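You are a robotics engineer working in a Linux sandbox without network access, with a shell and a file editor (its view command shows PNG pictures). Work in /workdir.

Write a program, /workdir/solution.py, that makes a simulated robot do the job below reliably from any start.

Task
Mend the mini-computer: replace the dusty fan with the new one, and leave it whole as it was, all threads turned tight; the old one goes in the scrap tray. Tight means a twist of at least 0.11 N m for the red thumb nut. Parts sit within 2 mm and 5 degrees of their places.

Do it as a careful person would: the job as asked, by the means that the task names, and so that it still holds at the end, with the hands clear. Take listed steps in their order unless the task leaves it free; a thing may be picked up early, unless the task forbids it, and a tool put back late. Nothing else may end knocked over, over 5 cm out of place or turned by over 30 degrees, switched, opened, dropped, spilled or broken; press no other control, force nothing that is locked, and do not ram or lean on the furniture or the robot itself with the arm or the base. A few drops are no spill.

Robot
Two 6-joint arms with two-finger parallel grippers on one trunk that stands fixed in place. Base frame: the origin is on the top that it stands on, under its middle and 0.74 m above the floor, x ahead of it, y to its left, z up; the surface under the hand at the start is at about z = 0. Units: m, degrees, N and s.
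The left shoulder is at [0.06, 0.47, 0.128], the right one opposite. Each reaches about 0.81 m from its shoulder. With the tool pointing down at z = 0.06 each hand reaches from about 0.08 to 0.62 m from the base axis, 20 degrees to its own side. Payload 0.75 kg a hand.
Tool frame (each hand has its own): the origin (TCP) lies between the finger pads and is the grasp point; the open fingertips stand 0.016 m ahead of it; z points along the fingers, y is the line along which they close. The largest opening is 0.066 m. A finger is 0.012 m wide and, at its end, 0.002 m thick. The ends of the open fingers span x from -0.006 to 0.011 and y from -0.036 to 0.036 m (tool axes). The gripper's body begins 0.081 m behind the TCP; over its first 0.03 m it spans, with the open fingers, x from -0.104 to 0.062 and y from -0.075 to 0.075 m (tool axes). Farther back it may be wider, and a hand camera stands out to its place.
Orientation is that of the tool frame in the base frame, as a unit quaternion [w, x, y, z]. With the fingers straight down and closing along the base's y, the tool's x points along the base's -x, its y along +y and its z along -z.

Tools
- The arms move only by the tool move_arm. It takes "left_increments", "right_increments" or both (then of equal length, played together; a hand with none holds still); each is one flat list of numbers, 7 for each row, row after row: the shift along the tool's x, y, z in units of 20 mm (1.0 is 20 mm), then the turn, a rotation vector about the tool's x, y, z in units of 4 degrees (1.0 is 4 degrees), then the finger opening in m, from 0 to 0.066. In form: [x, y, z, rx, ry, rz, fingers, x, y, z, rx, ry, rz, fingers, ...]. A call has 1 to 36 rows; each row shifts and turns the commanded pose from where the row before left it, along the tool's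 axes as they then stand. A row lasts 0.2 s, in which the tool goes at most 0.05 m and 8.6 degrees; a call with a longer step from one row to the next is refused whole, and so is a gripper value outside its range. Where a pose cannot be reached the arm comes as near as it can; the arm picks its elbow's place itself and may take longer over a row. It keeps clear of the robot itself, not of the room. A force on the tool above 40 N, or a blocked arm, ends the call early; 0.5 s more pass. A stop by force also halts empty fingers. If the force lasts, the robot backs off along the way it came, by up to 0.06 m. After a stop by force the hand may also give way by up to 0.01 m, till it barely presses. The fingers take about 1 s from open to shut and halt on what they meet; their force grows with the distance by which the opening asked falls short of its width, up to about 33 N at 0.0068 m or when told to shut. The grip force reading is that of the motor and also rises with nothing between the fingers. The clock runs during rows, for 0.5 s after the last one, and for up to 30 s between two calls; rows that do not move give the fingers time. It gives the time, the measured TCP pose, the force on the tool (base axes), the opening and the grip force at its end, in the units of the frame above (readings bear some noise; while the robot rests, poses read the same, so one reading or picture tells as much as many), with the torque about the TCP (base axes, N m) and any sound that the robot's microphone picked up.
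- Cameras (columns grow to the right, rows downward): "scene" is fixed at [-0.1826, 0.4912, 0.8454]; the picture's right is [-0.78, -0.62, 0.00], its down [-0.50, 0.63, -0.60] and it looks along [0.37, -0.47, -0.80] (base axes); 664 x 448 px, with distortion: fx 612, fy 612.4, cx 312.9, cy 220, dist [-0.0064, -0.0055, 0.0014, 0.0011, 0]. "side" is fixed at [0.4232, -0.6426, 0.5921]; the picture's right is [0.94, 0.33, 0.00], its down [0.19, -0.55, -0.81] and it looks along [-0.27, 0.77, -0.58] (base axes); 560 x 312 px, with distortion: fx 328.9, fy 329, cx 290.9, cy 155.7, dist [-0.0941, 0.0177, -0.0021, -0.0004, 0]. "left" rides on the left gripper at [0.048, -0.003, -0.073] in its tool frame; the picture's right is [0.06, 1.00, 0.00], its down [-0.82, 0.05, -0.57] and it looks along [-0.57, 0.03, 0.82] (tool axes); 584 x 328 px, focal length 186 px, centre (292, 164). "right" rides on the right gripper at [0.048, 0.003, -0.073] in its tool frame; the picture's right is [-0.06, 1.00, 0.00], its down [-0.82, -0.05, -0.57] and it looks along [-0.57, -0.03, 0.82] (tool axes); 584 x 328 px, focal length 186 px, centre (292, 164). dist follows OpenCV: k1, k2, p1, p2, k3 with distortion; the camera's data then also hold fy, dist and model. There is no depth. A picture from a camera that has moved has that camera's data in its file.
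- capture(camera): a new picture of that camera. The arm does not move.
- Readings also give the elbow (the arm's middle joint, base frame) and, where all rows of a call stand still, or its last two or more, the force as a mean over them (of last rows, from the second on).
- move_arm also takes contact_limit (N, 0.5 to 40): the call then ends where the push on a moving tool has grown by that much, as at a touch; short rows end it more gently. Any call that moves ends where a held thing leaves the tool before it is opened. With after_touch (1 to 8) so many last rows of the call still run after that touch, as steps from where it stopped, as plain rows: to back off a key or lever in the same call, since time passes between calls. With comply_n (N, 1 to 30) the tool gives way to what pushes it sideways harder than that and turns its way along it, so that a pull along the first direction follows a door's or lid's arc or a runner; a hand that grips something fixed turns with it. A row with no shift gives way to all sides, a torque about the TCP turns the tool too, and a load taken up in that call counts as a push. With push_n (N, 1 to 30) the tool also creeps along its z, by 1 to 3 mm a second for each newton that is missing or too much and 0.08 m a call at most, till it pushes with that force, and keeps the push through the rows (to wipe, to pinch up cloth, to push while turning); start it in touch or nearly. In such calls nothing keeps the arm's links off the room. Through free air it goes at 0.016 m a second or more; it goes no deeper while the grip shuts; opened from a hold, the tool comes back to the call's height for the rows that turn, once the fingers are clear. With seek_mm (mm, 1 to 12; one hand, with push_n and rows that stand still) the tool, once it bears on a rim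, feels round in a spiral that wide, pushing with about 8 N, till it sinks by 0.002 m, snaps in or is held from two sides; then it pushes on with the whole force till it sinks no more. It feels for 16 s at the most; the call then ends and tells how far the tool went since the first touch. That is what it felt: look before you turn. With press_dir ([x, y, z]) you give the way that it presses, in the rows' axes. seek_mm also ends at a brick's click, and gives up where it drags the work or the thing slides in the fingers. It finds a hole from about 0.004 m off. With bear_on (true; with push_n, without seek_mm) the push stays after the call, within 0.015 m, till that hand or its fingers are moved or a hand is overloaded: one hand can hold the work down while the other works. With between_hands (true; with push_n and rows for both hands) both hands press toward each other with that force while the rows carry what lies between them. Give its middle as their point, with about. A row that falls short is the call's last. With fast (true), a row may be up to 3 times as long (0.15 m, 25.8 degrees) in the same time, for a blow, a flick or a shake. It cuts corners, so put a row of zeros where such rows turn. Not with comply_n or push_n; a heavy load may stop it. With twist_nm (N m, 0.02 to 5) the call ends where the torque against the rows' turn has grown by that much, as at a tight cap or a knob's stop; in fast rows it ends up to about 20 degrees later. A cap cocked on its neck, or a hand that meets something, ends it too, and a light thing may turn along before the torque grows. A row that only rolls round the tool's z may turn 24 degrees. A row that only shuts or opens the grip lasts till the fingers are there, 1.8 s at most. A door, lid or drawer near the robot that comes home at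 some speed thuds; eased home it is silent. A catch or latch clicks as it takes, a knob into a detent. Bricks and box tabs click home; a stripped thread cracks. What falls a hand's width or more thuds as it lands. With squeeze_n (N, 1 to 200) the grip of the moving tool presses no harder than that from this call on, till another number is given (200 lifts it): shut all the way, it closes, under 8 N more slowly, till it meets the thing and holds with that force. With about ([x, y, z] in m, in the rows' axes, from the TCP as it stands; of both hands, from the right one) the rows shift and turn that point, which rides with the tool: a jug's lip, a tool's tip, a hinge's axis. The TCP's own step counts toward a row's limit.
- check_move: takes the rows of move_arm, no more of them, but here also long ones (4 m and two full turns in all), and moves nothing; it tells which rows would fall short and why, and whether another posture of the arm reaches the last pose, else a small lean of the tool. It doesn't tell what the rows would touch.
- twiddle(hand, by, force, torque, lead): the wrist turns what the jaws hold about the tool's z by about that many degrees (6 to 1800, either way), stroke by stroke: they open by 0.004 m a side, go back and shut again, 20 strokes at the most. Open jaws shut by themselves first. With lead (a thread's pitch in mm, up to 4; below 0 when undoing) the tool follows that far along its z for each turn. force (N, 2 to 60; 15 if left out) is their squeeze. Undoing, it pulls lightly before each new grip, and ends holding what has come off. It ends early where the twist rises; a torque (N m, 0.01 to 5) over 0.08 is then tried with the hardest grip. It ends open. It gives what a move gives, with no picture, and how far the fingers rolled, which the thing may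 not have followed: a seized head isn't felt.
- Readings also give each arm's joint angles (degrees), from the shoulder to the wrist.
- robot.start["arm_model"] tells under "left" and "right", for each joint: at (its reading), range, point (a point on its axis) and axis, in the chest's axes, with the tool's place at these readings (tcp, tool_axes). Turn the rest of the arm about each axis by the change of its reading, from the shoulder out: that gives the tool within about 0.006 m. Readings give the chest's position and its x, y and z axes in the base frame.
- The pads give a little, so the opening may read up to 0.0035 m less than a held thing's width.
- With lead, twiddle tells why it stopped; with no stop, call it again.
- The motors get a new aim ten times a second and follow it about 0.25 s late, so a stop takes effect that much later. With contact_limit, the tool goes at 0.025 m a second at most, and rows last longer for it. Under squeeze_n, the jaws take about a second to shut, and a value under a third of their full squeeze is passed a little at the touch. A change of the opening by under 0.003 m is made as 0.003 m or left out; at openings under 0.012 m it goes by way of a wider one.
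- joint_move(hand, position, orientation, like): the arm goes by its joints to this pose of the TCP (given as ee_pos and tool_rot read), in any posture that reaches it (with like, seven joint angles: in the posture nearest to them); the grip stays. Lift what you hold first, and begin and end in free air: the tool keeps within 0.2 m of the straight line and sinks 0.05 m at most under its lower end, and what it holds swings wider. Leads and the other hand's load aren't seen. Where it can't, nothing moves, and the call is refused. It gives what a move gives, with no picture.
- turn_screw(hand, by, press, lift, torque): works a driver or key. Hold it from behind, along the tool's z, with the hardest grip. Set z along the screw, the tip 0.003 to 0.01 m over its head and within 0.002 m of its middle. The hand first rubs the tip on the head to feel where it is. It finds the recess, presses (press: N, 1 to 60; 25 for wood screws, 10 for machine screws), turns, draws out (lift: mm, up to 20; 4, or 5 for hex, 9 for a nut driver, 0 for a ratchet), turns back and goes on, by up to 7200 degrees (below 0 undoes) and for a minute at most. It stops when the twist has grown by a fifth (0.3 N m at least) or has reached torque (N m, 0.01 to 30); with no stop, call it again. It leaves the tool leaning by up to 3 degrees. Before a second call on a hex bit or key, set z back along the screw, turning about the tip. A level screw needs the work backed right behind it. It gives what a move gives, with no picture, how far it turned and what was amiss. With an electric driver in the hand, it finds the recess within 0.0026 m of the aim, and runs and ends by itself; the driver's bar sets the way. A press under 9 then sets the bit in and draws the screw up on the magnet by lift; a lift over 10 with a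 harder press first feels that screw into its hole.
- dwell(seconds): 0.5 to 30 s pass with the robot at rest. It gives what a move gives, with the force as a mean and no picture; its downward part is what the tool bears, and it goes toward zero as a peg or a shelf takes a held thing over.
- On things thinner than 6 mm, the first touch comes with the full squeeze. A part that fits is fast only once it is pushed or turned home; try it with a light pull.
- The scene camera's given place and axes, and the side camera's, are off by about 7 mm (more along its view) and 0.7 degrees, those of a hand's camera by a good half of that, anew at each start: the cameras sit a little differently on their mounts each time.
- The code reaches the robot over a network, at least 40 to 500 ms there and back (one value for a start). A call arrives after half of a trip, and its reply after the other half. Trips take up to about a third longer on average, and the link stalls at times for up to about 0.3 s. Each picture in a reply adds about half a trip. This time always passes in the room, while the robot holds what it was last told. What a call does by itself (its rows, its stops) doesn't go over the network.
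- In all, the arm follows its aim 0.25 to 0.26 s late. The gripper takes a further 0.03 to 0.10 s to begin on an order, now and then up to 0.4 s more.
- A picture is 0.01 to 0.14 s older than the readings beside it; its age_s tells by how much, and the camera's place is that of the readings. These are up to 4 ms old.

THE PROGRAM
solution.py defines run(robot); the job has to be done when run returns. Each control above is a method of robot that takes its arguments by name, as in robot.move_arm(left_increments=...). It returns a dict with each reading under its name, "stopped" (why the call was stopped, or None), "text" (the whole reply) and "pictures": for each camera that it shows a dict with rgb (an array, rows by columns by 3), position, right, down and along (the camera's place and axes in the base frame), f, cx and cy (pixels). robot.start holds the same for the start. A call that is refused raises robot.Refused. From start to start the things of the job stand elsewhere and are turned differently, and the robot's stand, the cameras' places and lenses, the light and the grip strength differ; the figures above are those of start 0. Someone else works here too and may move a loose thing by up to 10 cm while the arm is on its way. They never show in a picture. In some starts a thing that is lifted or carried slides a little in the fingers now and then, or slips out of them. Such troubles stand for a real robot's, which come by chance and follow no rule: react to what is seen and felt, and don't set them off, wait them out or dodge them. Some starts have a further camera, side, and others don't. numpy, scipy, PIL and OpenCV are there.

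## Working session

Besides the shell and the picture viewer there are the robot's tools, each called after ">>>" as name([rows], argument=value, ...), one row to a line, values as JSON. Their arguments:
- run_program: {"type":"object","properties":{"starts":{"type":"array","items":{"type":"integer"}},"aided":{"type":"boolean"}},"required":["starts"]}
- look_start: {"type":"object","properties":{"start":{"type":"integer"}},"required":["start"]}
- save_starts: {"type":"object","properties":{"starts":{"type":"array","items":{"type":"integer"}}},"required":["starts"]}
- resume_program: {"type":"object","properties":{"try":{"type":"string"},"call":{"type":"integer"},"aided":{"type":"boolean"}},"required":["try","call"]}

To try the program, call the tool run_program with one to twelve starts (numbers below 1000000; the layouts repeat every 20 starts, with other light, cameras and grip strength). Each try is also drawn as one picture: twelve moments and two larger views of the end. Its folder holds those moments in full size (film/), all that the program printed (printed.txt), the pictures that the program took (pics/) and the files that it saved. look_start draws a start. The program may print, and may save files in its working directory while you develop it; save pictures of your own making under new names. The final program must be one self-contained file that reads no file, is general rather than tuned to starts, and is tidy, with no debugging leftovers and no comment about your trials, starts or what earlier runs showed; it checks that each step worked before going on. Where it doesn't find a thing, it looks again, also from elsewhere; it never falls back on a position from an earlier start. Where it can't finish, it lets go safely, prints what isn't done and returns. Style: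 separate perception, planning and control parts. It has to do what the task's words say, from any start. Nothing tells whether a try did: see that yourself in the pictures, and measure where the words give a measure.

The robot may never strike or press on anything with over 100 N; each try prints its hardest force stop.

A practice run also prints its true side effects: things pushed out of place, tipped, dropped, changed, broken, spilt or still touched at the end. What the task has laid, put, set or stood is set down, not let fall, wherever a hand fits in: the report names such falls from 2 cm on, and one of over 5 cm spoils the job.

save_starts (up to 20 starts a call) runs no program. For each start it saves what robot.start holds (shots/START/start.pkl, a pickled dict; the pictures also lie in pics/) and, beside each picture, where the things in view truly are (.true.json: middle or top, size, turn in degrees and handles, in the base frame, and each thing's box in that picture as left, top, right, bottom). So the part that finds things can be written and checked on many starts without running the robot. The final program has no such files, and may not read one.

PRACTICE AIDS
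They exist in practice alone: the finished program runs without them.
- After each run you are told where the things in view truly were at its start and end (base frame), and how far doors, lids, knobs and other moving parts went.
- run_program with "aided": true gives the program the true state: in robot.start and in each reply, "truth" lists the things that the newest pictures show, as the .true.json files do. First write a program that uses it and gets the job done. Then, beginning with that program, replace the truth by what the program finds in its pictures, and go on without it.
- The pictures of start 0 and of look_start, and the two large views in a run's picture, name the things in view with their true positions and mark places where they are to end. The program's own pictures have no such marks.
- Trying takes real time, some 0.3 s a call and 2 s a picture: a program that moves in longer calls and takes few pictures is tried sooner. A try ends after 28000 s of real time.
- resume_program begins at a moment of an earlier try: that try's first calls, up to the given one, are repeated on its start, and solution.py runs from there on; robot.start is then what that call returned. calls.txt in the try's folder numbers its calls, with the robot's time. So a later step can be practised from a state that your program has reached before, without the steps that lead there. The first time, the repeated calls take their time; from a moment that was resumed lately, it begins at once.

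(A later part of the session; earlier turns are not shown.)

```bash
cd /workdir; cat src/e_job.py
```

```text
# ---------------------------------------------------------------------------------------------------------------------
# The job
# ---------------------------------------------------------------------------------------------------------------------

LOOSE, LEANING = Slack(15 * MM, (5, 5, 10)), Slack((15 * MM, 15 * MM, 10 * MM), (12, 12, 15))
STANDING, ON_TABLE = Slack((20 * MM, 20 * MM, MM), (1, 1, 20)), Slack((10 * MM, 10 * MM, 0.2 * MM), (0.2, 0.2, 10))
ON_STUD = Slack((0.1 * MM, 0.1 * MM, 4 * MM), 0.3)
STROKE = 320
NUT_HOME, NUT_NEARLY_OFF = 0.0509, 0.0524
PROOF_TWIST = 0.15


class Scene:
    """What is known of the things on the table, and the means to learn more."""

    def __init__(self, robot):
        self.robot = robot
        self.bench = Bench()
        self.arms = [Arm(robot, side, self.bench) for side in ("left", "right")]
        self.out = list(self.arms)
        self.where, self.lost = {}, {CASE, NEW_FAN, SCRAP_TRAY}
        self.fitted = {THE_NUT, THE_LID, THE_OLD_FAN}
        self.close_up = None

    def use(self, arm):
        """Take the other arms out of the way."""
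        for other in self.out:
            if other is not arm:
                other.fly(other.linkage.upright(level(0.25, 0.4 * other.sign), 0.22))
        self.out = [arm] if arm else []

    def look_of(self, shape):
        """The shape that a thing shows now, and its pose in the thing's frame; the computer's depends on its state."""
        if shape is CASE and THE_LID in self.fitted:
            return CLOSED_LID if THE_NUT in self.fitted else LID, THE_LID.seat
        return shape, np.eye(4)

    def overviews(self):
        """Pictures of the table, batch by batch: from the fixed cameras, then from the hands as they look round."""
        self.use(None)
        yield [View(self.robot.capture(camera=name)["pictures"][name]) for name in fixed_cameras(self.robot)]
        for x, y in ((0.25, 0.15), (0.12, 0.22)):
            for arm in self.arms:
                self.use(arm)
                for roll in (0, 120, -120):
                    arm.fly(arm.linkage.upright(level(x, y * arm.sign), 0.22, roll))
                    yield [arm.look()]

    def search_in(self, views, shape):
        seen, seat = self.look_of(shape)
        leans = shape in (NEW_FAN, OLD_FAN)
        frame = search(views, seen, 0.006 if leans else seat[2, 3], LEANING if leans else STANDING,
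                       possible=lambda guess: self.bench.elbow_room(guess[:3, 3]) > -0.7 * shape.size[0])
        note("spot", shape.name, frame)  # dev
        if frame is not None:
            self.where[shape] = frame if leans else levelled(frame, 0)
            self.lost.discard(shape)

    def place_of(self, shape):
        """Where a thing was last seen; a lost one is looked for."""
        batches = self.overviews()
        while shape in self.lost:
            views = next(batches, None)
            if views is None:
                raise Setback(f"the {shape.name} is nowhere to be seen")
            self.search_in(views, shape)
        return self.where[shape]

    def pose_of(self, part):
        return self.place_of(CASE) @ part.seat if part in self.fitted else self.place_of(part.shape)

    def sight(self, arm, shape, slack, least):
        """A thing's pose in a new picture from a hand, which is kept as a close-up in the thing's own frame."""
        seen, seat = self.look_of(shape)
        view = arm.look()
        found = locate(view, seen, self.where[shape] @ seat, slack, radius=0.13, enough=least + 0.15)
        note("see", seen.name, round(found.share, 2), found.count, found.frame, truth=view)  # dev
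        if found.share < least:
            self.lost.add(shape)
            raise Setback(f"the {shape.name} is not where it was")
        self.where[shape] = found.frame @ inverse(seat)
        self.close_up = view.placed(inverse(self.where[shape]) @ view.camera)
        return self.where[shape]

    def see_computer(self, arm):
        self.where[CASE] = levelled(arm.learn_level(self.sight(arm, CASE, LOOSE, least=0.65)), 0)
        return self.where[CASE]

    def see(self, arm, part):
        if part in self.fitted:
            return self.see_computer(arm) @ part.seat
        return self.sight(arm, part.shape, ON_TABLE if part is THE_NUT else LEANING, least=0.6)

    def see_nut_on_stud(self, arm):
        """The nut's pose on its stud, and its height in the computer."""
        case = self.see_computer(arm)
        found = locate(self.close_up, NUT, raised(THE_NUT.seat, -2 * MM), ON_STUD, radius=0, enough=0.6)
        note("nut", round(found.share, 2), found.frame)  # dev
        if found.share < 0.4:
            self.fitted.discard(THE_NUT)
            self.where[NUT] = case @ THE_NUT.seat
            raise Setback("the thumb nut is not on its stud")
        return case @ found.frame, found.frame[2, 3]


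class Handler(Scene):
    """Picks parts up, sets them down and fits them into the computer."""

    def __init__(self, robot):
        super().__init__(robot)
        self.calibrated = []

    # Choosing hands, grips and spots

    def comfort(self, arm, goal):
        """Rates a tool pose: well within reach, the gripper's body away from tall things, and the wrist unwound."""
        body = carry(goal, grid((-0.104, 0.062), (-0.06, 0.06), [-0.09]))
        crowding = max(0.0, 0.01 - self.bench.elbow_room(body).min())
        roll = abs(math.degrees(arm.linkage.posture(goal)[ROLL]))
        ease = min(arm.linkage.ease(goal), arm.linkage.ease(raised(goal, 0.06)))
        return ease if ease < 5 else max(5.0, min(ease, 35) - 400 * crowding - 0.03 * roll)

    def best_pose(self, arm, part, grip, frame, in_case):
        """Of the equal poses of a part, the one that is best to grip, as (comfort, pose)."""
        poses = part.variants(frame)[::2 if in_case and part.shape.symmetry == 90 else 1]
        return max(((self.comfort(arm, place @ grip), place) for place in poses), key=lambda entry: entry[0])

    def hand_for(self, part, goal=None, in_case=False):
        """The arm and grip that can take a part to its goal; if there is none, the other arm first passes it on."""
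        options = [(arm, grip) for grip in part.grips for arm in self.arms]
        for _ in range(2):
            frame = self.pose_of(part)
            here = np.array([self.best_pose(arm, part, grip, frame, part in self.fitted)[0] for arm, grip in options])
            there = here if goal is None else np.array([self.best_pose(arm, part, grip, goal, in_case)[0]
                                                        for arm, grip in options])
            both = np.minimum(here, there)
            note("hand for", part.shape.name, here, there)  # dev
            if both.max() >= 5:
                liking = [6 * (arm in self.out) + 15 * (grip is part.grips[0]) for arm, grip in options]
                return options[np.where(both >= 5, both + liking, 0).argmax()]
            (giver, grip), (taker, _) = options[here.argmax()], options[there.argmax()]
            if giver is taker:
                return options[both.argmax()]
            self.pick_up(giver, part, grip)
            self.set_aside(giver, taker)
        raise Setback(f"no hand can take the {part.shape.name} where it belongs")

    def spot_for(self, shape, near, arms):
        """A free place for a thing; the place where the lid will go is kept free while it is still on."""
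        footprints = [other.corners(frame) for other, frame in self.where.items() if other is not shape]
        radius, linkages = max(np.linalg.norm(shape.size[:2]) / 2, 0.04), [arm.linkage for arm in arms]
        spot = self.bench.spot(radius, near, footprints, linkages)
        if shape is LID or THE_LID not in self.fitted:
            return spot
        kept = self.spot_for(LID, self.where[CASE], self.hand_for(THE_LID)[:1])
        beside = None if kept is None else self.bench.spot(radius, near, footprints + [carry(kept, ring(0.1, 16))], linkages)
        return spot if beside is None else beside

    # Picking up and setting down

    def call_on(self, arm):
        """Bring an arm into play; the first time it learns its own error from the computer."""
        if arm not in self.calibrated:
            case = self.place_of(CASE)
            self.use(arm)
            self.calibrated.append(arm)
            arm.fly(arm.linkage.within_reach(arm.linkage.upright(case, 0.15), 10))
            self.see_computer(arm)
        self.use(arm)

    def pick_up(self, arm, part, grip):
        self.pose_of(part)
        self.call_on(arm)
        arm.open()
        arm.fly(raised(self.best_pose(arm, part, grip, self.pose_of(part), part in self.fitted)[1] @ grip, 0.10))
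        frame = self.best_pose(arm, part, grip, self.see(arm, part), part in self.fitted)[1]
        for standoff in (0.05, 0.025):
            arm.fly(frame @ grip @ level(z=-standoff), NEAR)
            before, frame = frame, part.nearest_variant(self.see(arm, part), frame)
        if apart(before, frame) > 6 * MM:
            raise Setback(f"the {part.shape.name} has moved")
        arm.open(part.opening)
        arm.go(frame @ grip, FINE, pace=0.006)
        arm.grasp(part, part.squeeze)
        self.take(arm, part, inverse(arm.tool) @ frame)

    def take(self, arm, part, held):
        self.where[part.shape] = arm.tool @ held
        self.fitted.discard(part)
        arm.load = Load(part, held)
        arm.lift(0.02)
        arm.rise_to(arm.clearance())
        arm.look()

    def fetch(self, part, goal=None):
        arm, grip = self.hand_for(part, goal)
        self.pick_up(arm, part, grip)
        return arm

    def let_go(self, arm):
        part, held = arm.load
        arm.relax()
        self.where[part.shape] = arm.tool @ held
        arm.open(min(Arm.OPEN, part.width + 0.014))
        arm.lift(0.03)

    def set_down(self, arm, place):
        """Lower the load till the table or a tray bears it, let go, and look whether it stands there."""
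        part = arm.load.part
        arm.fly(raised(place @ inverse(arm.load.frame), 0.045))
        arm.look()
        goal = place @ inverse(arm.load.frame)
        arm.go(raised(goal, 0.010), NEAR, pace=0.008)
        arm.sink(goal[2, 3] - part.overrun, lean=0.8)
        if arm.tool[2, 3] > goal[2, 3] + 0.007:
            self.bench.bare[tuple(self.bench.cells(carry(place, ring(0.02, 8))).T)] = False
            raise Setback(f"something lies where the {part.shape.name} was to go")
        self.let_go(arm)
        self.where[part.shape] = levelled(self.where[part.shape], place[2, 3])
        return self.see(arm, part)

    def set_aside(self, arm, taker=None):
        """Put the load on the bare table, within the reach of the arm that is to take it up again."""
        part, held = arm.load
        spot = self.spot_for(part.shape, arm.tool, {arm, taker or arm})
        note("spot for", part.shape.name, spot)  # dev
        if spot is None:
            raise Setback(f"there is no room to put the {part.shape.name} down")
        tools = [arm.linkage.upright(spot, held[2, 3], roll) for roll in range(-120, 121, 20)]
        tool = max(tools, key=lambda tool: self.comfort(arm, tool) - 0.05 * abs(turn_between(tool, arm.tool)))
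        self.set_down(arm, with_yaw(spot, yaw_of(tool @ held)))

    # Fitting

    def bring(self, part):
        """Fetch a part and hold it just above its pins or stud; gives the arm and the seat in the computer's frame."""
        if apart(self.pose_of(part), self.place_of(CASE)) < 0.06 + part.shape.size[0] / 2:
            self.set_aside(self.fetch(part))
        arm, grip = self.hand_for(part, self.place_of(CASE) @ part.seat, in_case=True)
        self.call_on(arm)
        case = self.place_of(CASE)
        seat = self.best_pose(arm, part, grip, case @ part.seat, in_case=True)[1]
        if part is THE_NUT:
            seat = arm.linkage.upright(seat, grip[2, 3], -STROKE / 2) @ inverse(grip)
        seat = inverse(case) @ seat
        for height, tolerance in ((0.06, ROUGH), (0.025, NEAR), (0.015, NEAR)):
            arm.fly(raised(self.where[CASE] @ seat @ grip, height), tolerance)
            self.see_computer(arm)
        self.pick_up(arm, part, grip)
        for height, tolerance in ((0.035, ROUGH), (0.02, NEAR), (0.005, NEAR)):
            arm.fly(raised(self.where[CASE] @ seat @ inverse(arm.load.frame), part.entry + height), tolerance)
            self.check_below(arm, height)
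        return arm, seat

    def check_below(self, arm, height):
        """Look at the computer past the load; the lid hides it, and goes by the look that was taken beforehand."""
        before = self.where[CASE]
        if arm.load.part is THE_LID:
            arm.look()
        elif apart(self.see_computer(arm), before) > 3 * MM + height / 2:
            raise Setback("the computer has moved")

    def lower_into_place(self, arm, seat):
        """Thread the load onto its pins or stud from just above them, and lower it to its seat."""
        part, held = arm.load
        load, seat = arm.tool @ held, self.where[CASE] @ seat
        turn = turn_between(seat, load) if part.shape.symmetry else 0.0
        arm.aim(carry(load, part.guide), carry(raised(seat, part.entry), part.guide), turn)
        seated = arm.tool[2, 3] + seat[2, 3] - (arm.tool @ held)[2, 3]
        note("seated at", seated / MM)  # dev
        for radius in (1.5 * MM, 2.5 * MM, 3.5 * MM, None):
            if arm.sink(seated + max(part.entry - 4 * MM, 1.5 * MM)):
                break
            if radius is None:
                raise Setback(f"the {part.shape.name} did not go on")
            arm.stir(radius)
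        for radius in (MM, 2 * MM, None):
            arm.sink(seated - part.overrun / 3, straight=True)
            if arm.tool[2, 3] < seated + 1.5 * MM or radius is None:
                break
            arm.stir(radius)
        note("placed", inverse(self.where[CASE]) @ arm.tool @ held)  # dev

    def check_seat(self, part, found):
        """Count a part as fitted if this pose, in the computer's frame, is its seat."""
        error = inverse(part.nearest_variant(part.seat, found)) @ found
        note("sits", part.shape.name, error)  # dev
        if np.linalg.norm(error[:2, 3]) > 3 * MM or error[2, 3] > 1.6 * MM or max(tilt_of(error), abs(yaw_of(error))) > 3:
            raise Setback(f"the {part.shape.name} does not sit properly")
        self.fitted.add(part)

    # The thumb nut

    def reach_nut(self, roll):
        """Bring the better placed hand above the nut on its stud, with the wrist rolled to an angle."""
        nut = self.pose_of(THE_NUT)
        arm = max(self.arms, key=lambda arm: self.comfort(arm, arm.linkage.upright(nut, 0.02)) + 10 * (arm in self.out))
        self.call_on(arm)
        if apart(arm.tool, self.pose_of(THE_NUT)) > 3 * MM:
            arm.fly(arm.linkage.upright(self.pose_of(THE_NUT), 0.07))
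            arm.roll(roll - arm.rolled())
            for height in (0.06, 0.042):
                arm.fly(arm.above(self.see(arm, THE_NUT), height), NEAR)
        return arm

    def grip_nut(self, arm, roll, squeeze, height=None):
        """Take hold of the nut, with the wrist rolled to an angle and on the stud's axis; gives the nut's height."""
        arm.open(THE_NUT.opening)
        arm.roll(roll - arm.rolled())
        seen = self.see_nut_on_stud(arm)[1]
        nut = self.where[CASE] @ level(x=THE_NUT.seat[0, 3], z=height or seen)
        if apart(nut, arm.tool) > 6 * MM:
            raise Setback("the computer has moved")
        arm.go(arm.above(nut, THE_NUT.grips[0][2, 3]), FINE, pace=0.012)
        arm.grasp(THE_NUT, squeeze)
        return seen

    def unscrew(self):
        """Turn the nut till it is seen near the end of its thread, go on well past that end, and lift it off."""
        arm, height = self.reach_nut(STROKE / 2), 0.0
        for _ in range(10):
            height = self.grip_nut(arm, STROKE / 2, squeeze=30 if height < NUT_HOME - 0.7 * MM else 15)
            arm.roll(-STROKE)
            if height > NUT_NEARLY_OFF:
                break
        else:
            raise Setback("the thumb nut does not come undone")
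        for squeeze in (15, THE_NUT.squeeze):
            self.grip_nut(arm, STROKE / 2, squeeze, THE_NUT.seat[2, 3])
            arm.roll(-STROKE)
        gripped, case = arm.tool, self.where[CASE]
        arm.lift(0.008)
        if self.sight(arm, CASE, LOOSE, least=0.5)[2, 3] > 3 * MM:
            arm.go(gripped, NEAR, pace=0.004)
            raise Setback("the thumb nut is still on its thread")
        self.where[CASE] = case
        self.take(arm, THE_NUT, inverse(gripped) @ case @ THE_NUT.seat)
        return arm

    def recover(self):
        """Get to a safe state with empty hands, from which any step can start anew."""
        for arm in self.out:
            if arm.load and arm.holds(arm.load.part):
                arm.lift(0.02)
                self.place_of(CASE)
                self.use(arm)
                self.set_aside(arm)
            elif arm.load:
                self.where[arm.load.part.shape] = levelled(arm.tool @ arm.load.frame, 0.012)
            arm.relax()
            arm.open()
            arm.rise_to(0.13)


class Job(Handler):
    """The steps of the repair. Each one checks its own result and can be started anew after a setback."""

    def survey(self):
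        first = [View(self.robot.start["pictures"][name]) for name in fixed_cameras(self.robot)]
        for views in self.overviews():
            for view in first + views:
                self.bench.add(view)
            for shape in list(self.lost):
                self.search_in(first + views, shape)
            first = []
            if not self.lost and self.spot_for(LID, self.where[CASE], self.hand_for(THE_LID)[:1]) is not None:
                return
        if self.lost:
            raise Setback("not found: " + ", ".join(shape.name for shape in self.lost))

    def lay_new_fan_ready(self):
        self.hand_for(THE_NEW_FAN, self.place_of(CASE) @ THE_NEW_FAN.seat, in_case=True)

    def take_nut_off(self):
        self.set_aside(self.unscrew() if THE_NUT in self.fitted else self.fetch(THE_NUT))

    def take_lid_off(self):
        self.set_aside(self.fetch(THE_LID))

    def scrap_old_fan(self):
        part = THE_OLD_FAN
        arm = self.fetch(part, self.place_of(SCRAP_TRAY))
        for height in (0.12, 0.085):
            place = self.best_pose(arm, part, part.grips[0], self.where[SCRAP_TRAY] @ level(z=height, yaw=90), True)[1]
            arm.fly(place @ part.grips[0])
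            self.where[SCRAP_TRAY] = levelled(self.sight(arm, SCRAP_TRAY, STANDING, least=0.6), 0)
        fan = self.set_down(arm, part.nearest_variant(raised(self.where[SCRAP_TRAY], 0.003), place))
        note("in tray", inverse(self.where[SCRAP_TRAY]) @ fan)  # dev
        if apart(fan, self.where[SCRAP_TRAY]) > 0.025 or tilt_of(fan) > 10:
            raise Setback("the dusty fan does not lie in the scrap tray")

    def fit_new_fan(self):
        arm, seat = self.bring(THE_NEW_FAN)
        self.lower_into_place(arm, seat)
        self.let_go(arm)
        self.see_computer(arm)
        found = locate(self.close_up, NEW_FAN, seat, LOOSE, radius=0, enough=0.7)
        if found.share < 0.5:
            raise Setback("the new fan is not on its pins")
        self.check_seat(THE_NEW_FAN, found.frame)

    def put_lid_on(self):
        arm, seat = self.bring(THE_LID)
        self.lower_into_place(arm, seat)
        self.let_go(arm)
        self.check_seat(THE_LID, inverse(self.where[CASE]) @ self.see(arm, THE_LID))

    def put_nut_on(self):
        arm, seat = self.bring(THE_NUT)
        self.lower_into_place(arm, seat)
        arm.relax()
        arm.roll(STROKE)
        arm.open(THE_NUT.opening)
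        del self.where[NUT]
        self.fitted.add(THE_NUT)
        self.see_nut_on_stud(arm)

    def tighten_nut(self):
        """Run the nut down till the twist rises, then wring it, a little harder each time, till it proves tight."""
        if THE_NUT not in self.fitted:
            self.put_nut_on()
        arm = self.reach_nut(-STROKE / 2)
        arm.roll(-STROKE / 2 - arm.rolled())
        idle, squeeze, resists = np.median(arm.wring()), 22, False
        for _ in range(20):
            home = self.grip_nut(arm, -STROKE / 2, squeeze) < NUT_HOME
            if home and resists:
                twist = sorted(arm.wring())[-2] - idle
                note("twist", twist, "idle", idle)  # dev
                if twist > PROOF_TWIST:
                    return
                squeeze, resists = squeeze + 6, twist > 0.06
            else:
                resists = not arm.roll(STROKE, twist_nm=0.08)
                note("stroke to", arm.rolled(), arm.gap / MM)  # dev
        raise Setback("the thumb nut does not get tight")

    def withdraw(self):
        self.recover()
        self.use(None)

    def steps(self):
        return [self.survey, self.lay_new_fan_ready, self.take_nut_off, self.take_lid_off, self.scrap_old_fan,
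                self.fit_new_fan, self.put_lid_on, self.put_nut_on, self.tighten_nut, self.withdraw]

    def attempt(self, step):
        for count in range(5):
            try:
                if count:
                    self.recover()
                step()
                return True
            except (Setback, self.robot.Refused) as setback:
                note("SETBACK", setback)  # dev
                checkpoint(self, f"setback{_STATE['calls']}")  # dev
                print(f"{step.__name__}: {setback}")
        return False


def run(robot):
    job = Job(robot)
    for step in job.steps():
        checkpoint(job, step.__name__)  # dev
        if not job.attempt(step):
            return
```

```bash
cd /workdir; cat src/b_perception.py
```

```text
# ---------------------------------------------------------------------------------------------------------------------
# Perception: pictures
# ---------------------------------------------------------------------------------------------------------------------

# Tests on log(red / green), log(blue / green) and brightness.
COLOURS = {
    "table": lambda r, b, lit: (b - r > 0.17) & (b > -0.01) & (b < 0.3) & (r < -0.1) & (lit > 40),
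    "grey": lambda r, b, lit: (abs(r) < 0.13) & (abs(b) < 0.13) & (lit > 45),
    "white": lambda r, b, lit: (abs(r) < 0.16) & (abs(b) < 0.2) & (lit > 135),
    "red": lambda r, b, lit: (r > 0.42) & (b > -0.25),
    "pink": lambda r, b, lit: (r > 0.12) & (r < 0.46) & (abs(b) < 0.16) & (lit > 70),
    "blue": lambda r, b, lit: (b > 0.3) & (r < 0.0),
    "green": lambda r, b, lit: (r < -0.07) & (b < -0.05),
    "tan": lambda r, b, lit: (r > 0.0) & (r < 0.35) & (b < -0.1),
}

# Weights on red, green, blue and colourfulness: what rises across an edge.
LIGHT = np.array([0.3, 0.55, 0.15, 0.0])
VIVID = np.array([0.3, 0.55, 0.15, 1.0])
WARM = np.array([1.0, 0.0, -0.5, 0.0])
COOL = np.array([-0.5, 0.0, 1.0, 0.0])
REDDISH = np.array([1.0, -1.0, 0.0, 0.0])
BLUISH = np.array([0.0, -1.0, 1.0, 0.0])
GREENISH = np.array([-1.0, 2.0, -1.0, 0.0])


def fixed_cameras(robot):
    return [name for name in ("scene", "side") if name in robot.start["pictures"]]


class View:
    """A picture with its camera, and a mask of the pixels that the hand or its load hides."""

    def __init__(self, picture):
        rgb = np.asarray(picture["rgb"], np.float32)
        self.image = np.dstack([rgb, rgb.max(2) - rgb.min(2)])
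        self.hidden = np.zeros(rgb.shape[:2], np.uint8)
        self.focal = np.array([picture["f"], picture.get("fy", picture["f"])], float)
        self.centre = np.array([picture["cx"], picture["cy"]], float) - 0.5
        self.distortion = np.array(picture.get("dist", np.zeros(5)), float)
        self.camera = pose(nearest_rotation([picture["right"], picture["down"], picture["along"]]), picture["position"])

    def placed(self, camera):
        """The same picture with the camera given in another frame."""
        other = copy.copy(self)
        other.camera = camera
        return other

    def project(self, points):
        local = carry(inverse(self.camera), points)
        x, y = np.moveaxis(local[..., :2] / np.maximum(local[..., 2:], MM), -1, 0)
        if self.distortion.any():
            k1, k2, p1, p2, k3 = self.distortion
            r2 = np.minimum(x * x + y * y, 2.0)
            gain = 1 + r2 * (k1 + r2 * (k2 + r2 * k3))
            x, y = (x * gain + 2 * p1 * x * y + p2 * (r2 + 2 * x * x),
                    y * gain + 2 * p2 * x * y + p1 * (r2 + 2 * y * y))
        return np.stack([x, y], -1) * self.focal + self.centre

    def sample(self, pixels, image=None):
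        return cv2.remap(self.image if image is None else image, pixels.astype(np.float32), None, cv2.INTER_LINEAR,
                         borderMode=cv2.BORDER_REPLICATE)

    def shows(self, pixels):
        limit = np.array(self.hidden.shape[::-1]) - 3
        index = np.clip(pixels, 0, limit).round().astype(int)
        return ((pixels > 2) & (pixels < limit)).all(-1) & (self.hidden[index[..., 1], index[..., 0]] == 0)

    def hide(self, pixels, margin=2):
        outline = cv2.convexHull(np.clip(pixels, -5000, 5000).round().astype(np.int32))
        cv2.fillConvexPoly(self.hidden, outline, 1)
        cv2.polylines(self.hidden, [outline], True, 1, 2 * margin + 1)

    def colour_maps(self, xs, ys, height):
        """For a level grid of points: which of them show, and which have each colour."""
        pixels = self.project(grid(xs, ys, [height]).reshape(len(xs), len(ys), 3))
        rgb = self.sample(pixels, cv2.GaussianBlur(self.image, (0, 0), 0.6))
        red, green, blue = np.moveaxis(np.log(rgb[..., :3] + 8), -1, 0)
        shown = self.shows(pixels)
        return shown, {name: test(red - green, blue - green, rgb @ LIGHT) & shown for name, test in COLOURS.items()}


# ---------------------------------------------------------------------------------------------------------------------
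# Perception: what the things look like
# ---------------------------------------------------------------------------------------------------------------------

Edges = namedtuple("Edges", "point along rising facing weights fine")


def pick(edges, chosen):
    return Edges(*(column[chosen] for column in edges))


class Shape:
    """The look of a thing, built from millimetres; its origin lies under its middle.

    Coloured patches in its top plane say roughly where it is; its edges then give the exact pose.
    """

    def __init__(self, name, size, top, symmetry):
        self.name, self.size, self.top, self.symmetry = name, np.array(size) * MM, top * MM, symmetry
        self.rows, self.patches, self.blocks = [], [], []

    def edge(self, points, along, rising, weights, facing=(0, 0, 0), fine=False):
        """Edge points; the weighted colour rises toward `rising`, and they show from the `facing` side only."""
        count = len(points)
        columns = [np.broadcast_to(np.asarray(c, float), (count, np.shape(c)[-1]))
                   for c in (points * MM, along, rising, facing, weights)]
        self.rows.append(columns + [np.full(count, fine)])

    def line(self, start, end, count, rising, weights, **how):
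        start, end = np.array(start, float), np.array(end, float)
        self.edge(start + (np.arange(count)[:, None] + 0.5) / count * (end - start), unit(end - start), rising,
                  weights, **how)

    def rectangle(self, middle, half, count, weights, outward=1, facing=0, upward=0.0, corner=4, fine=False):
        for normal in (X, Y, -X, -Y):
            along = np.cross(Z, normal)
            centre, reach = middle + normal * (abs(normal[:2]) @ half), along * (abs(along[:2]) @ half - corner)
            self.line(centre - reach, centre + reach, count, outward * normal, weights,
                      facing=facing * normal + upward * Z, fine=fine)

    def circle(self, middle, radius, count, weights, outward=1, facing=0, fine=False):
        normal = ring(1, count)
        self.edge(middle + radius * normal, np.cross(Z, normal), outward * normal, weights, facing * normal, fine)

    def patch(self, colours, points):
        self.patches.append((colours.split(), np.array(points, float)[:, :2] * MM))

    def block(self, low, high):
        """A part of the thing that hides the edges behind it."""
        self.blocks.append((np.array(low) * MM, np.array(high) * MM))

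    def corners(self, frame):
        return carry(frame, grid((-0.5, 0.5), (-0.5, 0.5), (0, 1)) * self.size)

    def edges_from(self, eye):
        edges = Edges(*map(np.concatenate, zip(*self.rows)))
        sight = edges.point - eye + 1e-9
        clear = (edges.facing * sight).sum(1) <= 0
        for low, high in self.blocks:
            first, second = (low - eye) / sight, (high - eye) / sight
            enter, leave = np.minimum(first, second).max(1), np.maximum(first, second).min(1)
            clear &= (enter > leave) | (enter > 0.995)
        return pick(edges, clear)


def border(half_x, half_y):
    """Points round a rectangle."""
    return np.vstack([grid((-half_x, half_x), spread(half_y, 10)), grid(spread(half_x, 10), (-half_y, half_y))])


def lid_shape(with_nut):
    shape = Shape("lid", (130, 116, 37), top=23, symmetry=360)
    shape.rectangle((0, 0, 23), (65, 58), 24, WARM, outward=-1, corner=5)
    for x, side in grid(np.arange(-52, 9, 5), (1, -1)):
        for way in (1, -1):
            shape.line((x + way, 29 * side, 23), (x + way, 49 * side, 23), 3, way * X, LIGHT, fine=True)
            shape.edge(np.array([[x, (39 + 11 * way) * side, 23]]), X, way * side * Y, LIGHT, fine=True)
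    shape.block((-58, -23, 23), (14, 23, 38))
    shape.patch("grey", np.vstack([border(60, 54), grid((22, 58), spread(50, 10))]))
    shape.patch("table", border(78, 71))
    if with_nut:
        shape.block((29, -11, 23), (51, 11, 40))
        shape.patch("red", ring(6, 8) + (40, 0, 0))
    else:
        shape.circle((40, 0, 23), 2.8, 12, LIGHT, fine=True)
    return shape


def case_shape():
    shape = Shape("computer", (130, 116, 30), top=12, symmetry=360)
    shape.rectangle((0, 0, 10.6), (60, 53), 20, VIVID, outward=-1, facing=-1)
    shape.rectangle((0, 0, 26.6), (65, 58), 20, COOL, facing=-1, upward=0.15, corner=6)
    shape.rectangle((0, 0, 30), (61.8, 55), 20, COOL, facing=-1, upward=-0.7, corner=6)
    shape.rectangle((-16, 0, 10.6), (23.6, 24), 12, REDDISH, outward=-1, facing=1, upward=-0.1, corner=2)
    shape.rectangle((36, 34, 12.6), (15, 11), 8, BLUISH, outward=-1, corner=2)
    shape.rectangle((38, -30, 12.6), (11, 15), 8, GREENISH, corner=2)
    shape.block((-39, -23.5, 0), (7, 23.5, 35))
    for side in (1, -1):
        shape.block((61.5 * side - 1.5, -56, 0), (61.5 * side + 1.5, 56, 29.9))
        shape.block((-63, 54.5 * side - 1.5, 0), (63, 54.5 * side + 1.5, 29.9))
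    shape.patch("green", np.vstack([grid(spread(25, 8) - 20, (-42, -34, 34, 42)), grid((20, 30, 50), (-5, 5, 14))]))
    shape.patch("blue table", grid((28, 36, 44), (30, 38)))
    shape.patch("grey", grid((34, 42), (-38, -30, -22)))
    return shape


def fan_shape(name, hub, blades, hub_radius):
    shape = Shape(name, (50, 50, 12), top=12, symmetry=90)
    shape.rectangle((0, 0, 12), (25, 25), 14, VIVID, facing=-1)
    shape.rectangle((0, 0, 0), (25, 25), 14, VIVID, facing=1)
    shape.circle((0, 0, 11.8), hub_radius, 24, LIGHT, outward=-1)
    shape.circle((0, 0, 12), 23.3, 36, LIGHT, facing=-1, fine=True)
    for x, y in grid((-20, 20), (-20, 20)):
        shape.circle((x, y, 12), 1.8, 8, LIGHT, fine=True)
    shape.patch(hub, np.vstack([ring(2, 3), ring(6, 8)]))
    shape.patch(blades, ring(16, 20))
    shape.patch("table pink green red", ring(43, 28))
    return shape


def nut_shape():
    shape = Shape("thumb nut", (20, 20, 16), top=12, symmetry=0)
    shape.circle((0, 0, 16), 8.92, 48, REDDISH, outward=-1, facing=-1)
    shape.circle((0, 0, 0), 8.45, 24, REDDISH, outward=-1, facing=1)
    shape.circle((0, 0, 16), 1.9, 16, LIGHT, fine=True)
    shape.patch("red", np.vstack([ring(4, 6), ring(7, 10)]))
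    shape.patch("table grey pink", ring(22, 20))
    shape.patch("table grey pink green", ring(40, 20))
    return shape


def tray_shape():
    shape = Shape("scrap tray", (140, 120, 28), top=14, symmetry=180)
    shape.rectangle((0, 0, 28), (70, 60), 20, REDDISH, outward=-1, facing=-1, corner=10)
    shape.rectangle((0, 0, 1), (70, 60), 20, REDDISH, outward=-1, facing=1, corner=10)
    shape.patch("red", border(60, 50))
    shape.patch("red", border(35, 25))
    shape.patch("table", border(80, 70))
    return shape


CLOSED_LID, LID, CASE, NUT = lid_shape(with_nut=True), lid_shape(with_nut=False), case_shape(), nut_shape()
NEW_FAN = fan_shape("new fan", "white", "blue", 10.0)
OLD_FAN = fan_shape("dusty fan", "tan", "tan", 10.5)
SCRAP_TRAY = tray_shape()

# One finger in tool axes, with the jaws shut: its sharp edges with the side of the background, and its two solid parts.
FINGER_EDGES = [((3.4, 0, 15.9), (-3.9, -0.3, 16.2), 6, Z), ((-2.6, -0.3, 12.8), (-24.3, -6.25, -47.4), 30, -X),
                ((8.6, -2.3, 14.8), (17.5, -22.3, -30.2), 30, X), ((10.1, -6.35, -43.2), (17.1, -7.1, -50.6), 12, -X),
                ((18.0, -7.6, -55.6), (7.6, -7.6, -55.6), 12, Z), ((19.2, -4.5, -39.0), (26.6, -10.45, -46.4), 10, X)]
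FINGER_PARTS = [[(-33, -9, -70), (-3.8, 0, 16.4), (5.2, 0, 16.2), (8.3, -1.7, 16.2), (17.5, -22.3, -30.2),
                 (0, -30, -60)],
                [(19.2, -4.5, -39), (26.6, -10.5, -46.4), (30, -45, -47), (-10, -45, -70), (-10, -9, -66)]]


def finger_shape(gap):
    shape = Shape("fingers", (0, 0, 0), top=0, symmetry=360)
    for side in (1, -1):
        for start, end, count, rising in FINGER_EDGES:
            start, end = (np.array([start, end]) - Y * gap / MM / 2) * (1, side, 1)
            shape.line(start, end, count, rising, LIGHT)
    return shape


# ---------------------------------------------------------------------------------------------------------------------
# Perception: finding things
# ---------------------------------------------------------------------------------------------------------------------

Sighting = namedtuple("Sighting", "frame share count")
Slack = namedtuple("Slack", "shift turn")
NOTHING = Sighting(None, 0.0, 0)


def better(first, second):
    """The sighting that matches the picture better; the first one if there is little between them."""
    return second if second.share * second.count > 1.03 * first.share * first.count else first


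def visible_edges(view, shape, frame):
    return shape.edges_from(carry(inverse(frame), view.camera[:3, 3]))


def edge_pixels(view, edges, frame):
    """Where the edge points fall in the picture, and their normals toward the rising side."""
    pixels = view.project(carry(frame, edges.point))
    along = unit(view.project(carry(frame, edges.point + 1e-4 * edges.along)) - pixels)
    normals = along[:, ::-1] * (-1, 1)
    rising = view.project(carry(frame, edges.point + 1e-4 * edges.rising)) - pixels
    return pixels, normals * np.where((rising * normals).sum(1) < 0, -1, 1)[:, None]


def nearest_steps(view, pixels, normals, weights, reach):
    """The strongest rise of colour within some pixels along each normal: its place, and whether there is one."""
    steps = spread(reach + 1.0, 0.5)
    line = pixels[:, None] + steps[None, :, None] * normals[:, None]
    sideways = (normals[:, ::-1] * (-0.7, 0.7))[:, None]
    profile = np.einsum("nmc,nc->nm", sum(view.sample(line + k * sideways) for k in (-1, 0, 1)) / 3, weights)
    slope = profile[:, 2:] - profile[:, :-2]
    slope = (slope[:, :-2] + 2 * slope[:, 1:-1] + slope[:, 2:]) / 4
    before, here, after, steps = slope[:, :-2], slope[:, 1:-1], slope[:, 2:], steps[3:-3]
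    merit = np.where((here >= before) & (here > after), here, 0) * np.exp(-0.5 * (steps / reach) ** 2)
    best = np.arange(len(pixels)), merit.argmax(1)
    bend = np.minimum(before[best] - 2 * here[best] + after[best], -1e-6)
    offsets = steps[best[1]] + 0.25 * np.clip((before[best] - after[best]) / bend, -1, 1)
    return pixels + offsets[:, None] * normals, merit[best] > 4


def fit_edges(view, shape, prior, slack, start=None, reaches=(5, 3, 2, 1.5), pivot=None):
    """Move a shape, within some slack of its prior pose, till its edges lie on those of the picture."""
    pivot = carry(prior, shape.top * Z) if pivot is None else pivot
    stiffness = np.diag(np.r_[np.broadcast_to(slack.shift, 3), np.radians(np.broadcast_to(slack.turn, 3))] ** -2.0)
    frame = prior if start is None else start
    change = frame @ inverse(prior)
    state = np.r_[carry(change, pivot) - pivot, rotation_vector(change)]
    for reach in reaches:
        edges = visible_edges(view, shape, frame)
        if reach > 3:
            edges = pick(edges, ~edges.fine)
        if len(edges.point) < 8:
            return NOTHING
        pixels, normals = edge_pixels(view, edges, frame)
        shown = view.shows(pixels)
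        targets, found = nearest_steps(view, pixels, normals, edges.weights, reach)
        for step in range(5):
            points = carry(frame, edges.point)
            pixels = view.project(points)
            misses = ((targets - pixels) * normals).sum(1)
            slopes = np.stack([((view.project(points + d) - pixels) * normals).sum(1) for d in np.eye(3) * 1e-5], 1)
            jacobian = np.c_[slopes, np.cross(points - pivot - state[:3], slopes)] * 1e5
            trust = 4 * (shown & found) / (1 + (misses / max(0.4, 0.5 * reach / (1 + step))) ** 2) ** 2
            state = state + np.linalg.solve(jacobian.T * trust @ jacobian + stiffness,
                                            jacobian.T @ (trust * misses) - stiffness @ state)
            turn = rotation_by(state[3:])
            frame = pose(turn, pivot + state[:3] - turn @ pivot) @ prior
    count = int((shown & found & (abs(misses) < 0.8)).sum())
    return Sighting(frame, count / max(shown.sum(), 0.15 * len(shown), 30), count)


def best_shift(view, shape, frame, shifts, blur):
    """Of many shifts of a shape, the one that puts its bold edges on the most contrast: (contrast, frame)."""
    edges = visible_edges(view, shape, frame)
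    edges = pick(edges, ~edges.fine)
    edges = pick(edges, slice(None, None, 1 + len(edges.point) // 110))
    across = blur * edge_pixels(view, edges, frame)[1]
    image = cv2.GaussianBlur(view.image, (0, 0), 0.6 * blur)
    pixels = view.project(carry(frame, edges.point) + shifts[:, None])
    rises = np.einsum("snc,nc->sn", view.sample(pixels + across, image) - view.sample(pixels - across, image),
                      edges.weights)
    scores = (np.tanh(rises / 25) * view.shows(pixels)).mean(1)
    return scores.max(), pose(None, shifts[scores.argmax()]) @ frame


def colour_candidates(view, shape, around, radius, least=0.45, most=3):
    """Level poses near a frame at which the shape's patches have their colours, as (merit, frame), best first."""
    cell = 2 * MM if shape.size[0] < 0.06 else 4 * MM
    rim = 1 + int(max(np.linalg.norm(points, axis=1).max() for _, points in shape.patches) / cell + 0.5)
    steps = spread(radius + rim * cell, cell)
    xs, ys = around[0, 3] + steps, around[1, 3] + steps
    shown, maps = view.colour_maps(xs, ys, around[2, 3] + shape.top)
    layers = [(sum(maps[name] for name in names) > 0) + np.float32(0.35) * ~shown for names, _ in shape.patches]
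    yaws = np.arange(0, shape.symmetry, 7.5) if shape.size[0] > 0.06 else [0.0]
    merits = np.ones((len(yaws),) + shown.shape, np.float32)
    for merit, yaw in zip(merits, yaws):
        for layer, (_, points) in zip(layers, shape.patches):
            kernel = np.zeros((2 * rim + 1,) * 2, np.float32)
            np.add.at(kernel, tuple((points @ level(yaw=yaw)[:2, :2].T / cell).round().astype(int).T + rim), 1)
            merit *= cv2.filter2D(layer, -1, kernel / len(points), borderType=cv2.BORDER_CONSTANT).clip(0)
    merits = merits ** (1 / len(layers)) * (np.hypot(*np.meshgrid(steps, steps)) <= radius)
    found = []
    while len(found) < most and merits.max() > least:
        k, i, j = np.unravel_index(merits.argmax(), merits.shape)
        found.append((float(merits[k, i, j]), level(xs[i], ys[j], around[2, 3], yaws[k])))
        alike = abs((np.array(yaws) - yaws[k] + 180) % 360 - 180) < 50
        merits[alike] *= np.hypot(*np.meshgrid(xs - xs[i], ys - ys[j], indexing="ij")) > shape.size[0] / 2
    return found


def fit_roughly_placed(view, shape, guess, slack, lean=0):
    """The pose of a shape from a guess that may be off by a centimetre, by some lean, and by any yaw for a fan."""
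    turns = np.arange(0, 90, 6) if shape.symmetry == 90 else spread(8 + lean, 4) if shape.symmetry else [0]
    step, sight = shape.size[0] / 40 + MM, unit(guess[:3, 3] - view.camera[:3, 3])
    shifts = grid(spread(4 * step, step), spread(4 * step, step), [0])
    shifts = (shifts[:, None] + spread(0.016, 0.008)[:, None] * sight).reshape(-1, 3)
    frames = [guess @ pose(rotation_by(tilt), shape.top * Z) @ level(z=-shape.top, yaw=turn)
              for tilt in ring(math.radians(lean), 8 if lean else 1) for turn in turns]
    ranked = sorted((best_shift(view, shape, frame, shifts, 2.5) for frame in frames), key=lambda entry: -entry[0])
    best = NOTHING
    for _, frame in ranked[:5 if lean else 2]:
        rough = fit_edges(view, shape, frame, slack, reaches=(7, 5, 4)).frame
        for nudge in (0, -2.5 * MM, 2.5 * MM) if rough is not None else ():
            best = better(best, fit_edges(view, shape, frame, slack, rough @ level(x=nudge), (3, 2, 2, 1.5)))
    return best


def locate(view, shape, guess, slack, radius, enough):
    """A shape's pose in a picture: where it is thought to be, else wherever it shows within the radius."""
    best = better(fit_edges(view, shape, guess, slack), fit_roughly_placed(view, shape, guess, slack))
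    if best.share < enough:
        starts = [guess] + [frame for _, frame in (colour_candidates(view, shape, guess, radius) if radius else ())]
        for lean, start in list(itertools.product((0, 20) if np.min(slack.turn) > 10 else (0,), starts))[1:]:
            best = better(best, fit_roughly_placed(view, shape, start, slack, lean))
            if best.share > enough:
                break
    return best


def search(views, shape, height, slack, possible):
    """The pose of a shape that stands at about some height, at any place that a test deems possible, or None."""
    best, frame = 0.42, None
    for view in views:
        for merit, guess in colour_candidates(view, shape, level(x=0.22, z=height), 0.5, most=5):
            found = fit_roughly_placed(view, shape, guess, slack) if merit > best and possible(guess) else NOTHING
            if merit * found.share > best:
                best, frame = merit * found.share, found.frame
    return frame


def camera_mount(view, tool, gap):
    """Where a hand camera truly sits on its tool, from how the open fingers show in its picture."""
    own, fingers, nominal = view.placed(np.eye(4)), finger_shape(gap), inverse(view.camera) @ tool
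    shifts = grid(spread(9, 1.2), spread(11, 1.2), spread(16, 1.6)) * MM
    start = best_shift(own, fingers, nominal, shifts, 3)[1]
    found = fit_edges(own, fingers, nominal, Slack(5 * MM, 0.35), start, (6, 4, 3, 2, 2), pivot=np.zeros(3))
    return found._replace(frame=inverse(found.frame))


def hide_fingers(view, tool, gap):
    for side in (1, -1):
        for part in FINGER_PARTS:
            view.hide(view.project(carry(tool, (np.array(part) * MM - Y * gap / 2) * (1, side, 1))))
```

```bash
cd /workdir; cat dev/nl.py dev/sm.py; ls runs | tail -30; ls dev
```

```text
import pickle,json,glob,sys,time
exec(open('/workdir/src/a_geometry.py').read()+open('/workdir/src/b_perception.py').read()+open('/workdir/src/c_planning.py').read())
np.set_printoptions(precision=2, suppress=True, linewidth=200)
def truth(s):
    d={}
    for f in glob.glob('/workdir/shots/%d/pics/*.true.json'%s):
        for t in json.load(open(f))['things']: d[t['name']]=t
    return d
def start(s): return pickle.load(open('/workdir/shots/%d/start.pkl'%s,'rb'))
def q2R(q): return Rotation.from_quat([q[1], q[2], q[3], q[0]]).as_matrix()
def oldviews(run):
    out=[]
    for l in pickle.load(open('/workdir/runs/%s/log.pkl'%run,'rb')):
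        if l[0]=='capture' and 'view' in l[3]:
            v=View(l[3]['pictures'][l[1]]); d=l[3]['view']; v.camera=d['T']; v.tool=d['tool']; v.gap=d['gap']; v.mount=d['mount']; hide_fingers(v,v.tool,v.gap); v.truth={t['name']:t for t in l[3].get('truth',[])}; out.append(v)
    return out
def big(v,sc=3,mask=False):
    im=(255*(v.image[...,2::-1]/255)**.75)
    if mask: im[v.hidden>0]=im[v.hidden>0]*.7+(0,0,60)
    return cv2.resize(im.astype(np.uint8),None,fx=sc,fy=sc,interpolation=cv2.INTER_CUBIC)
def draw(v,shape,T,im=None,sc=3):
    if im is None: im=big(v,sc)
    E=visible_edges(v,shape,T); px,n=edge_pixels(v,E,T); t,f=nearest_steps(v,px,n,E.weights,1.5); good=f&(abs(((t-px)*n).sum(1))<.8); sh=v.shows(px)
    for u,g,s in zip((px+.5)*sc-.5,good,sh):
        if abs(u).max()<5000 and s: cv2.circle(im,tuple(np.round(u*8).astype(int)),9,(0,255,0) if g else (255,0,255),-1,cv2.LINE_AA,3)
    return im
def crop(im,v,P,r,size,sc=3):
    c=np.round(v.project(np.array(P,float))*sc).astype(int).clip(0,np.array(im.shape[1::-1])); r=int(r*sc)
    return cv2.resize(cv2.copyMakeBorder(im,r,r,r,r,0)[c[1]:c[1]+2*r,c[0]:c[0]+2*r],(size,size),interpolation=cv2.INTER_AREA)
def sheet(ims,n,path='/workdir/pics/z.png'):
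    ims=list(ims)
    while len(ims)%n: ims.append(ims[0]*0)
    cv2.imwrite(path,np.vstack([np.hstack(ims[i:i+n]) for i in range(0,len(ims),n)]))
def label(im,t): cv2.putText(im,t,(3,13),0,.45,(0,255,255),1,cv2.LINE_AA); return im
def fmt(T): return 'none' if T is None else '%s %s'%(T[:3,3]*1000,np.degrees(rotation_vector(T)))
def views(run):
    out=[]
    for d in pickle.load(open('/workdir/runs/%s/views.pkl'%run,'rb')):
        v=View(d['picture']); v.camera=d['camera']; v.d=d; v.tool=d['tool']; v.gap=d['gap']; v.mount=d['mount']; hide_fingers(v,v.tool,v.gap)
        v.truth={t['name']:t for t in d['truth']}; v.load=d['load']
        if v.load:
            sh={s.name:s for s in (LID,NUT,NEW_FAN,OLD_FAN)}[v.load[0]]; v.hide(v.project(sh.corners(v.tool@v.load[1])))
        out.append(v)
    return out
import re
def logged(run,name):
    """(view index, share, frame) of the logged sightings"""
    out=[]
    for l in open('/workdir/runs/%s/out.txt'%run):
        m=re.search(r'see %s ([\d.]+) \d+ <(\S+) (\S+) (\S+) y(\S+) t(\S+),(\S+)> v(\d+)'%name,l)
        if m:
            s,x,y,z,yaw,a,b,i=map(float,m.groups()); out.append((int(i),s,pose(rotation_by(np.radians([a,b,0])),np.array([x,y,z])*MM)@level(yaw=yaw)))
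    return out
"""summary of runs: sm.py 023"""
import sys,glob,re
for d in sorted(glob.glob('/workdir/runs/%s_*'%sys.argv[1]),key=lambda d:int(d.split('start')[1])):
    L=open(d+'/out.txt').read().splitlines(); print('##',d.split('/')[-1],L[-1][:60]); step=''
    for l in L:
        if '===' in l and 'setback' not in l: step=l.split()[-1]
        if re.search('SETBACK|Error|Traceback|sits|twist|detour|stir|in tray|refused',l): print('  ',step[:12],l[:130])
005_start0
006_start0
007_start0
007_start1
007_start8
008_start0
008_start8
009_start0
010_start0
011_start0
013_start0
014_start1
014_start2
015_start1
016_start1
017_start1
017_start2
017_start3
017_start4
018_start3
019_start3
020_start3
021_start3
022_start3
023_start10
023_start11
023_start5
023_start7
023_start8
023_start9
arm.py
base.pkl
build.py
build.sh
e1.py
e2.py
e3.py
e4.py
e5.py
e6.py
e7.py
e8.py
ex_lib.py
fing.pkl
hooks.py
kin.pkl
kin.py
lg.py
mont.py
nl.py
s1.py
s2.py
sm.py
t1.py
t10.py
t11.py
t12.py
t13.py
t14.py
t15.py
t16.py
t17.py
t18.py
t19.py
t2.py
t20.py
t21.py
t22.py
t23.py
t24.py
t25.py
t26.py
t27.py
t28.py
t29.py
t3.py
t4.py
t5.py
t6.py
t6b.py
t7.py
t8.py
t9.py
vis.py
x1.py
x2.py
x3.py
```

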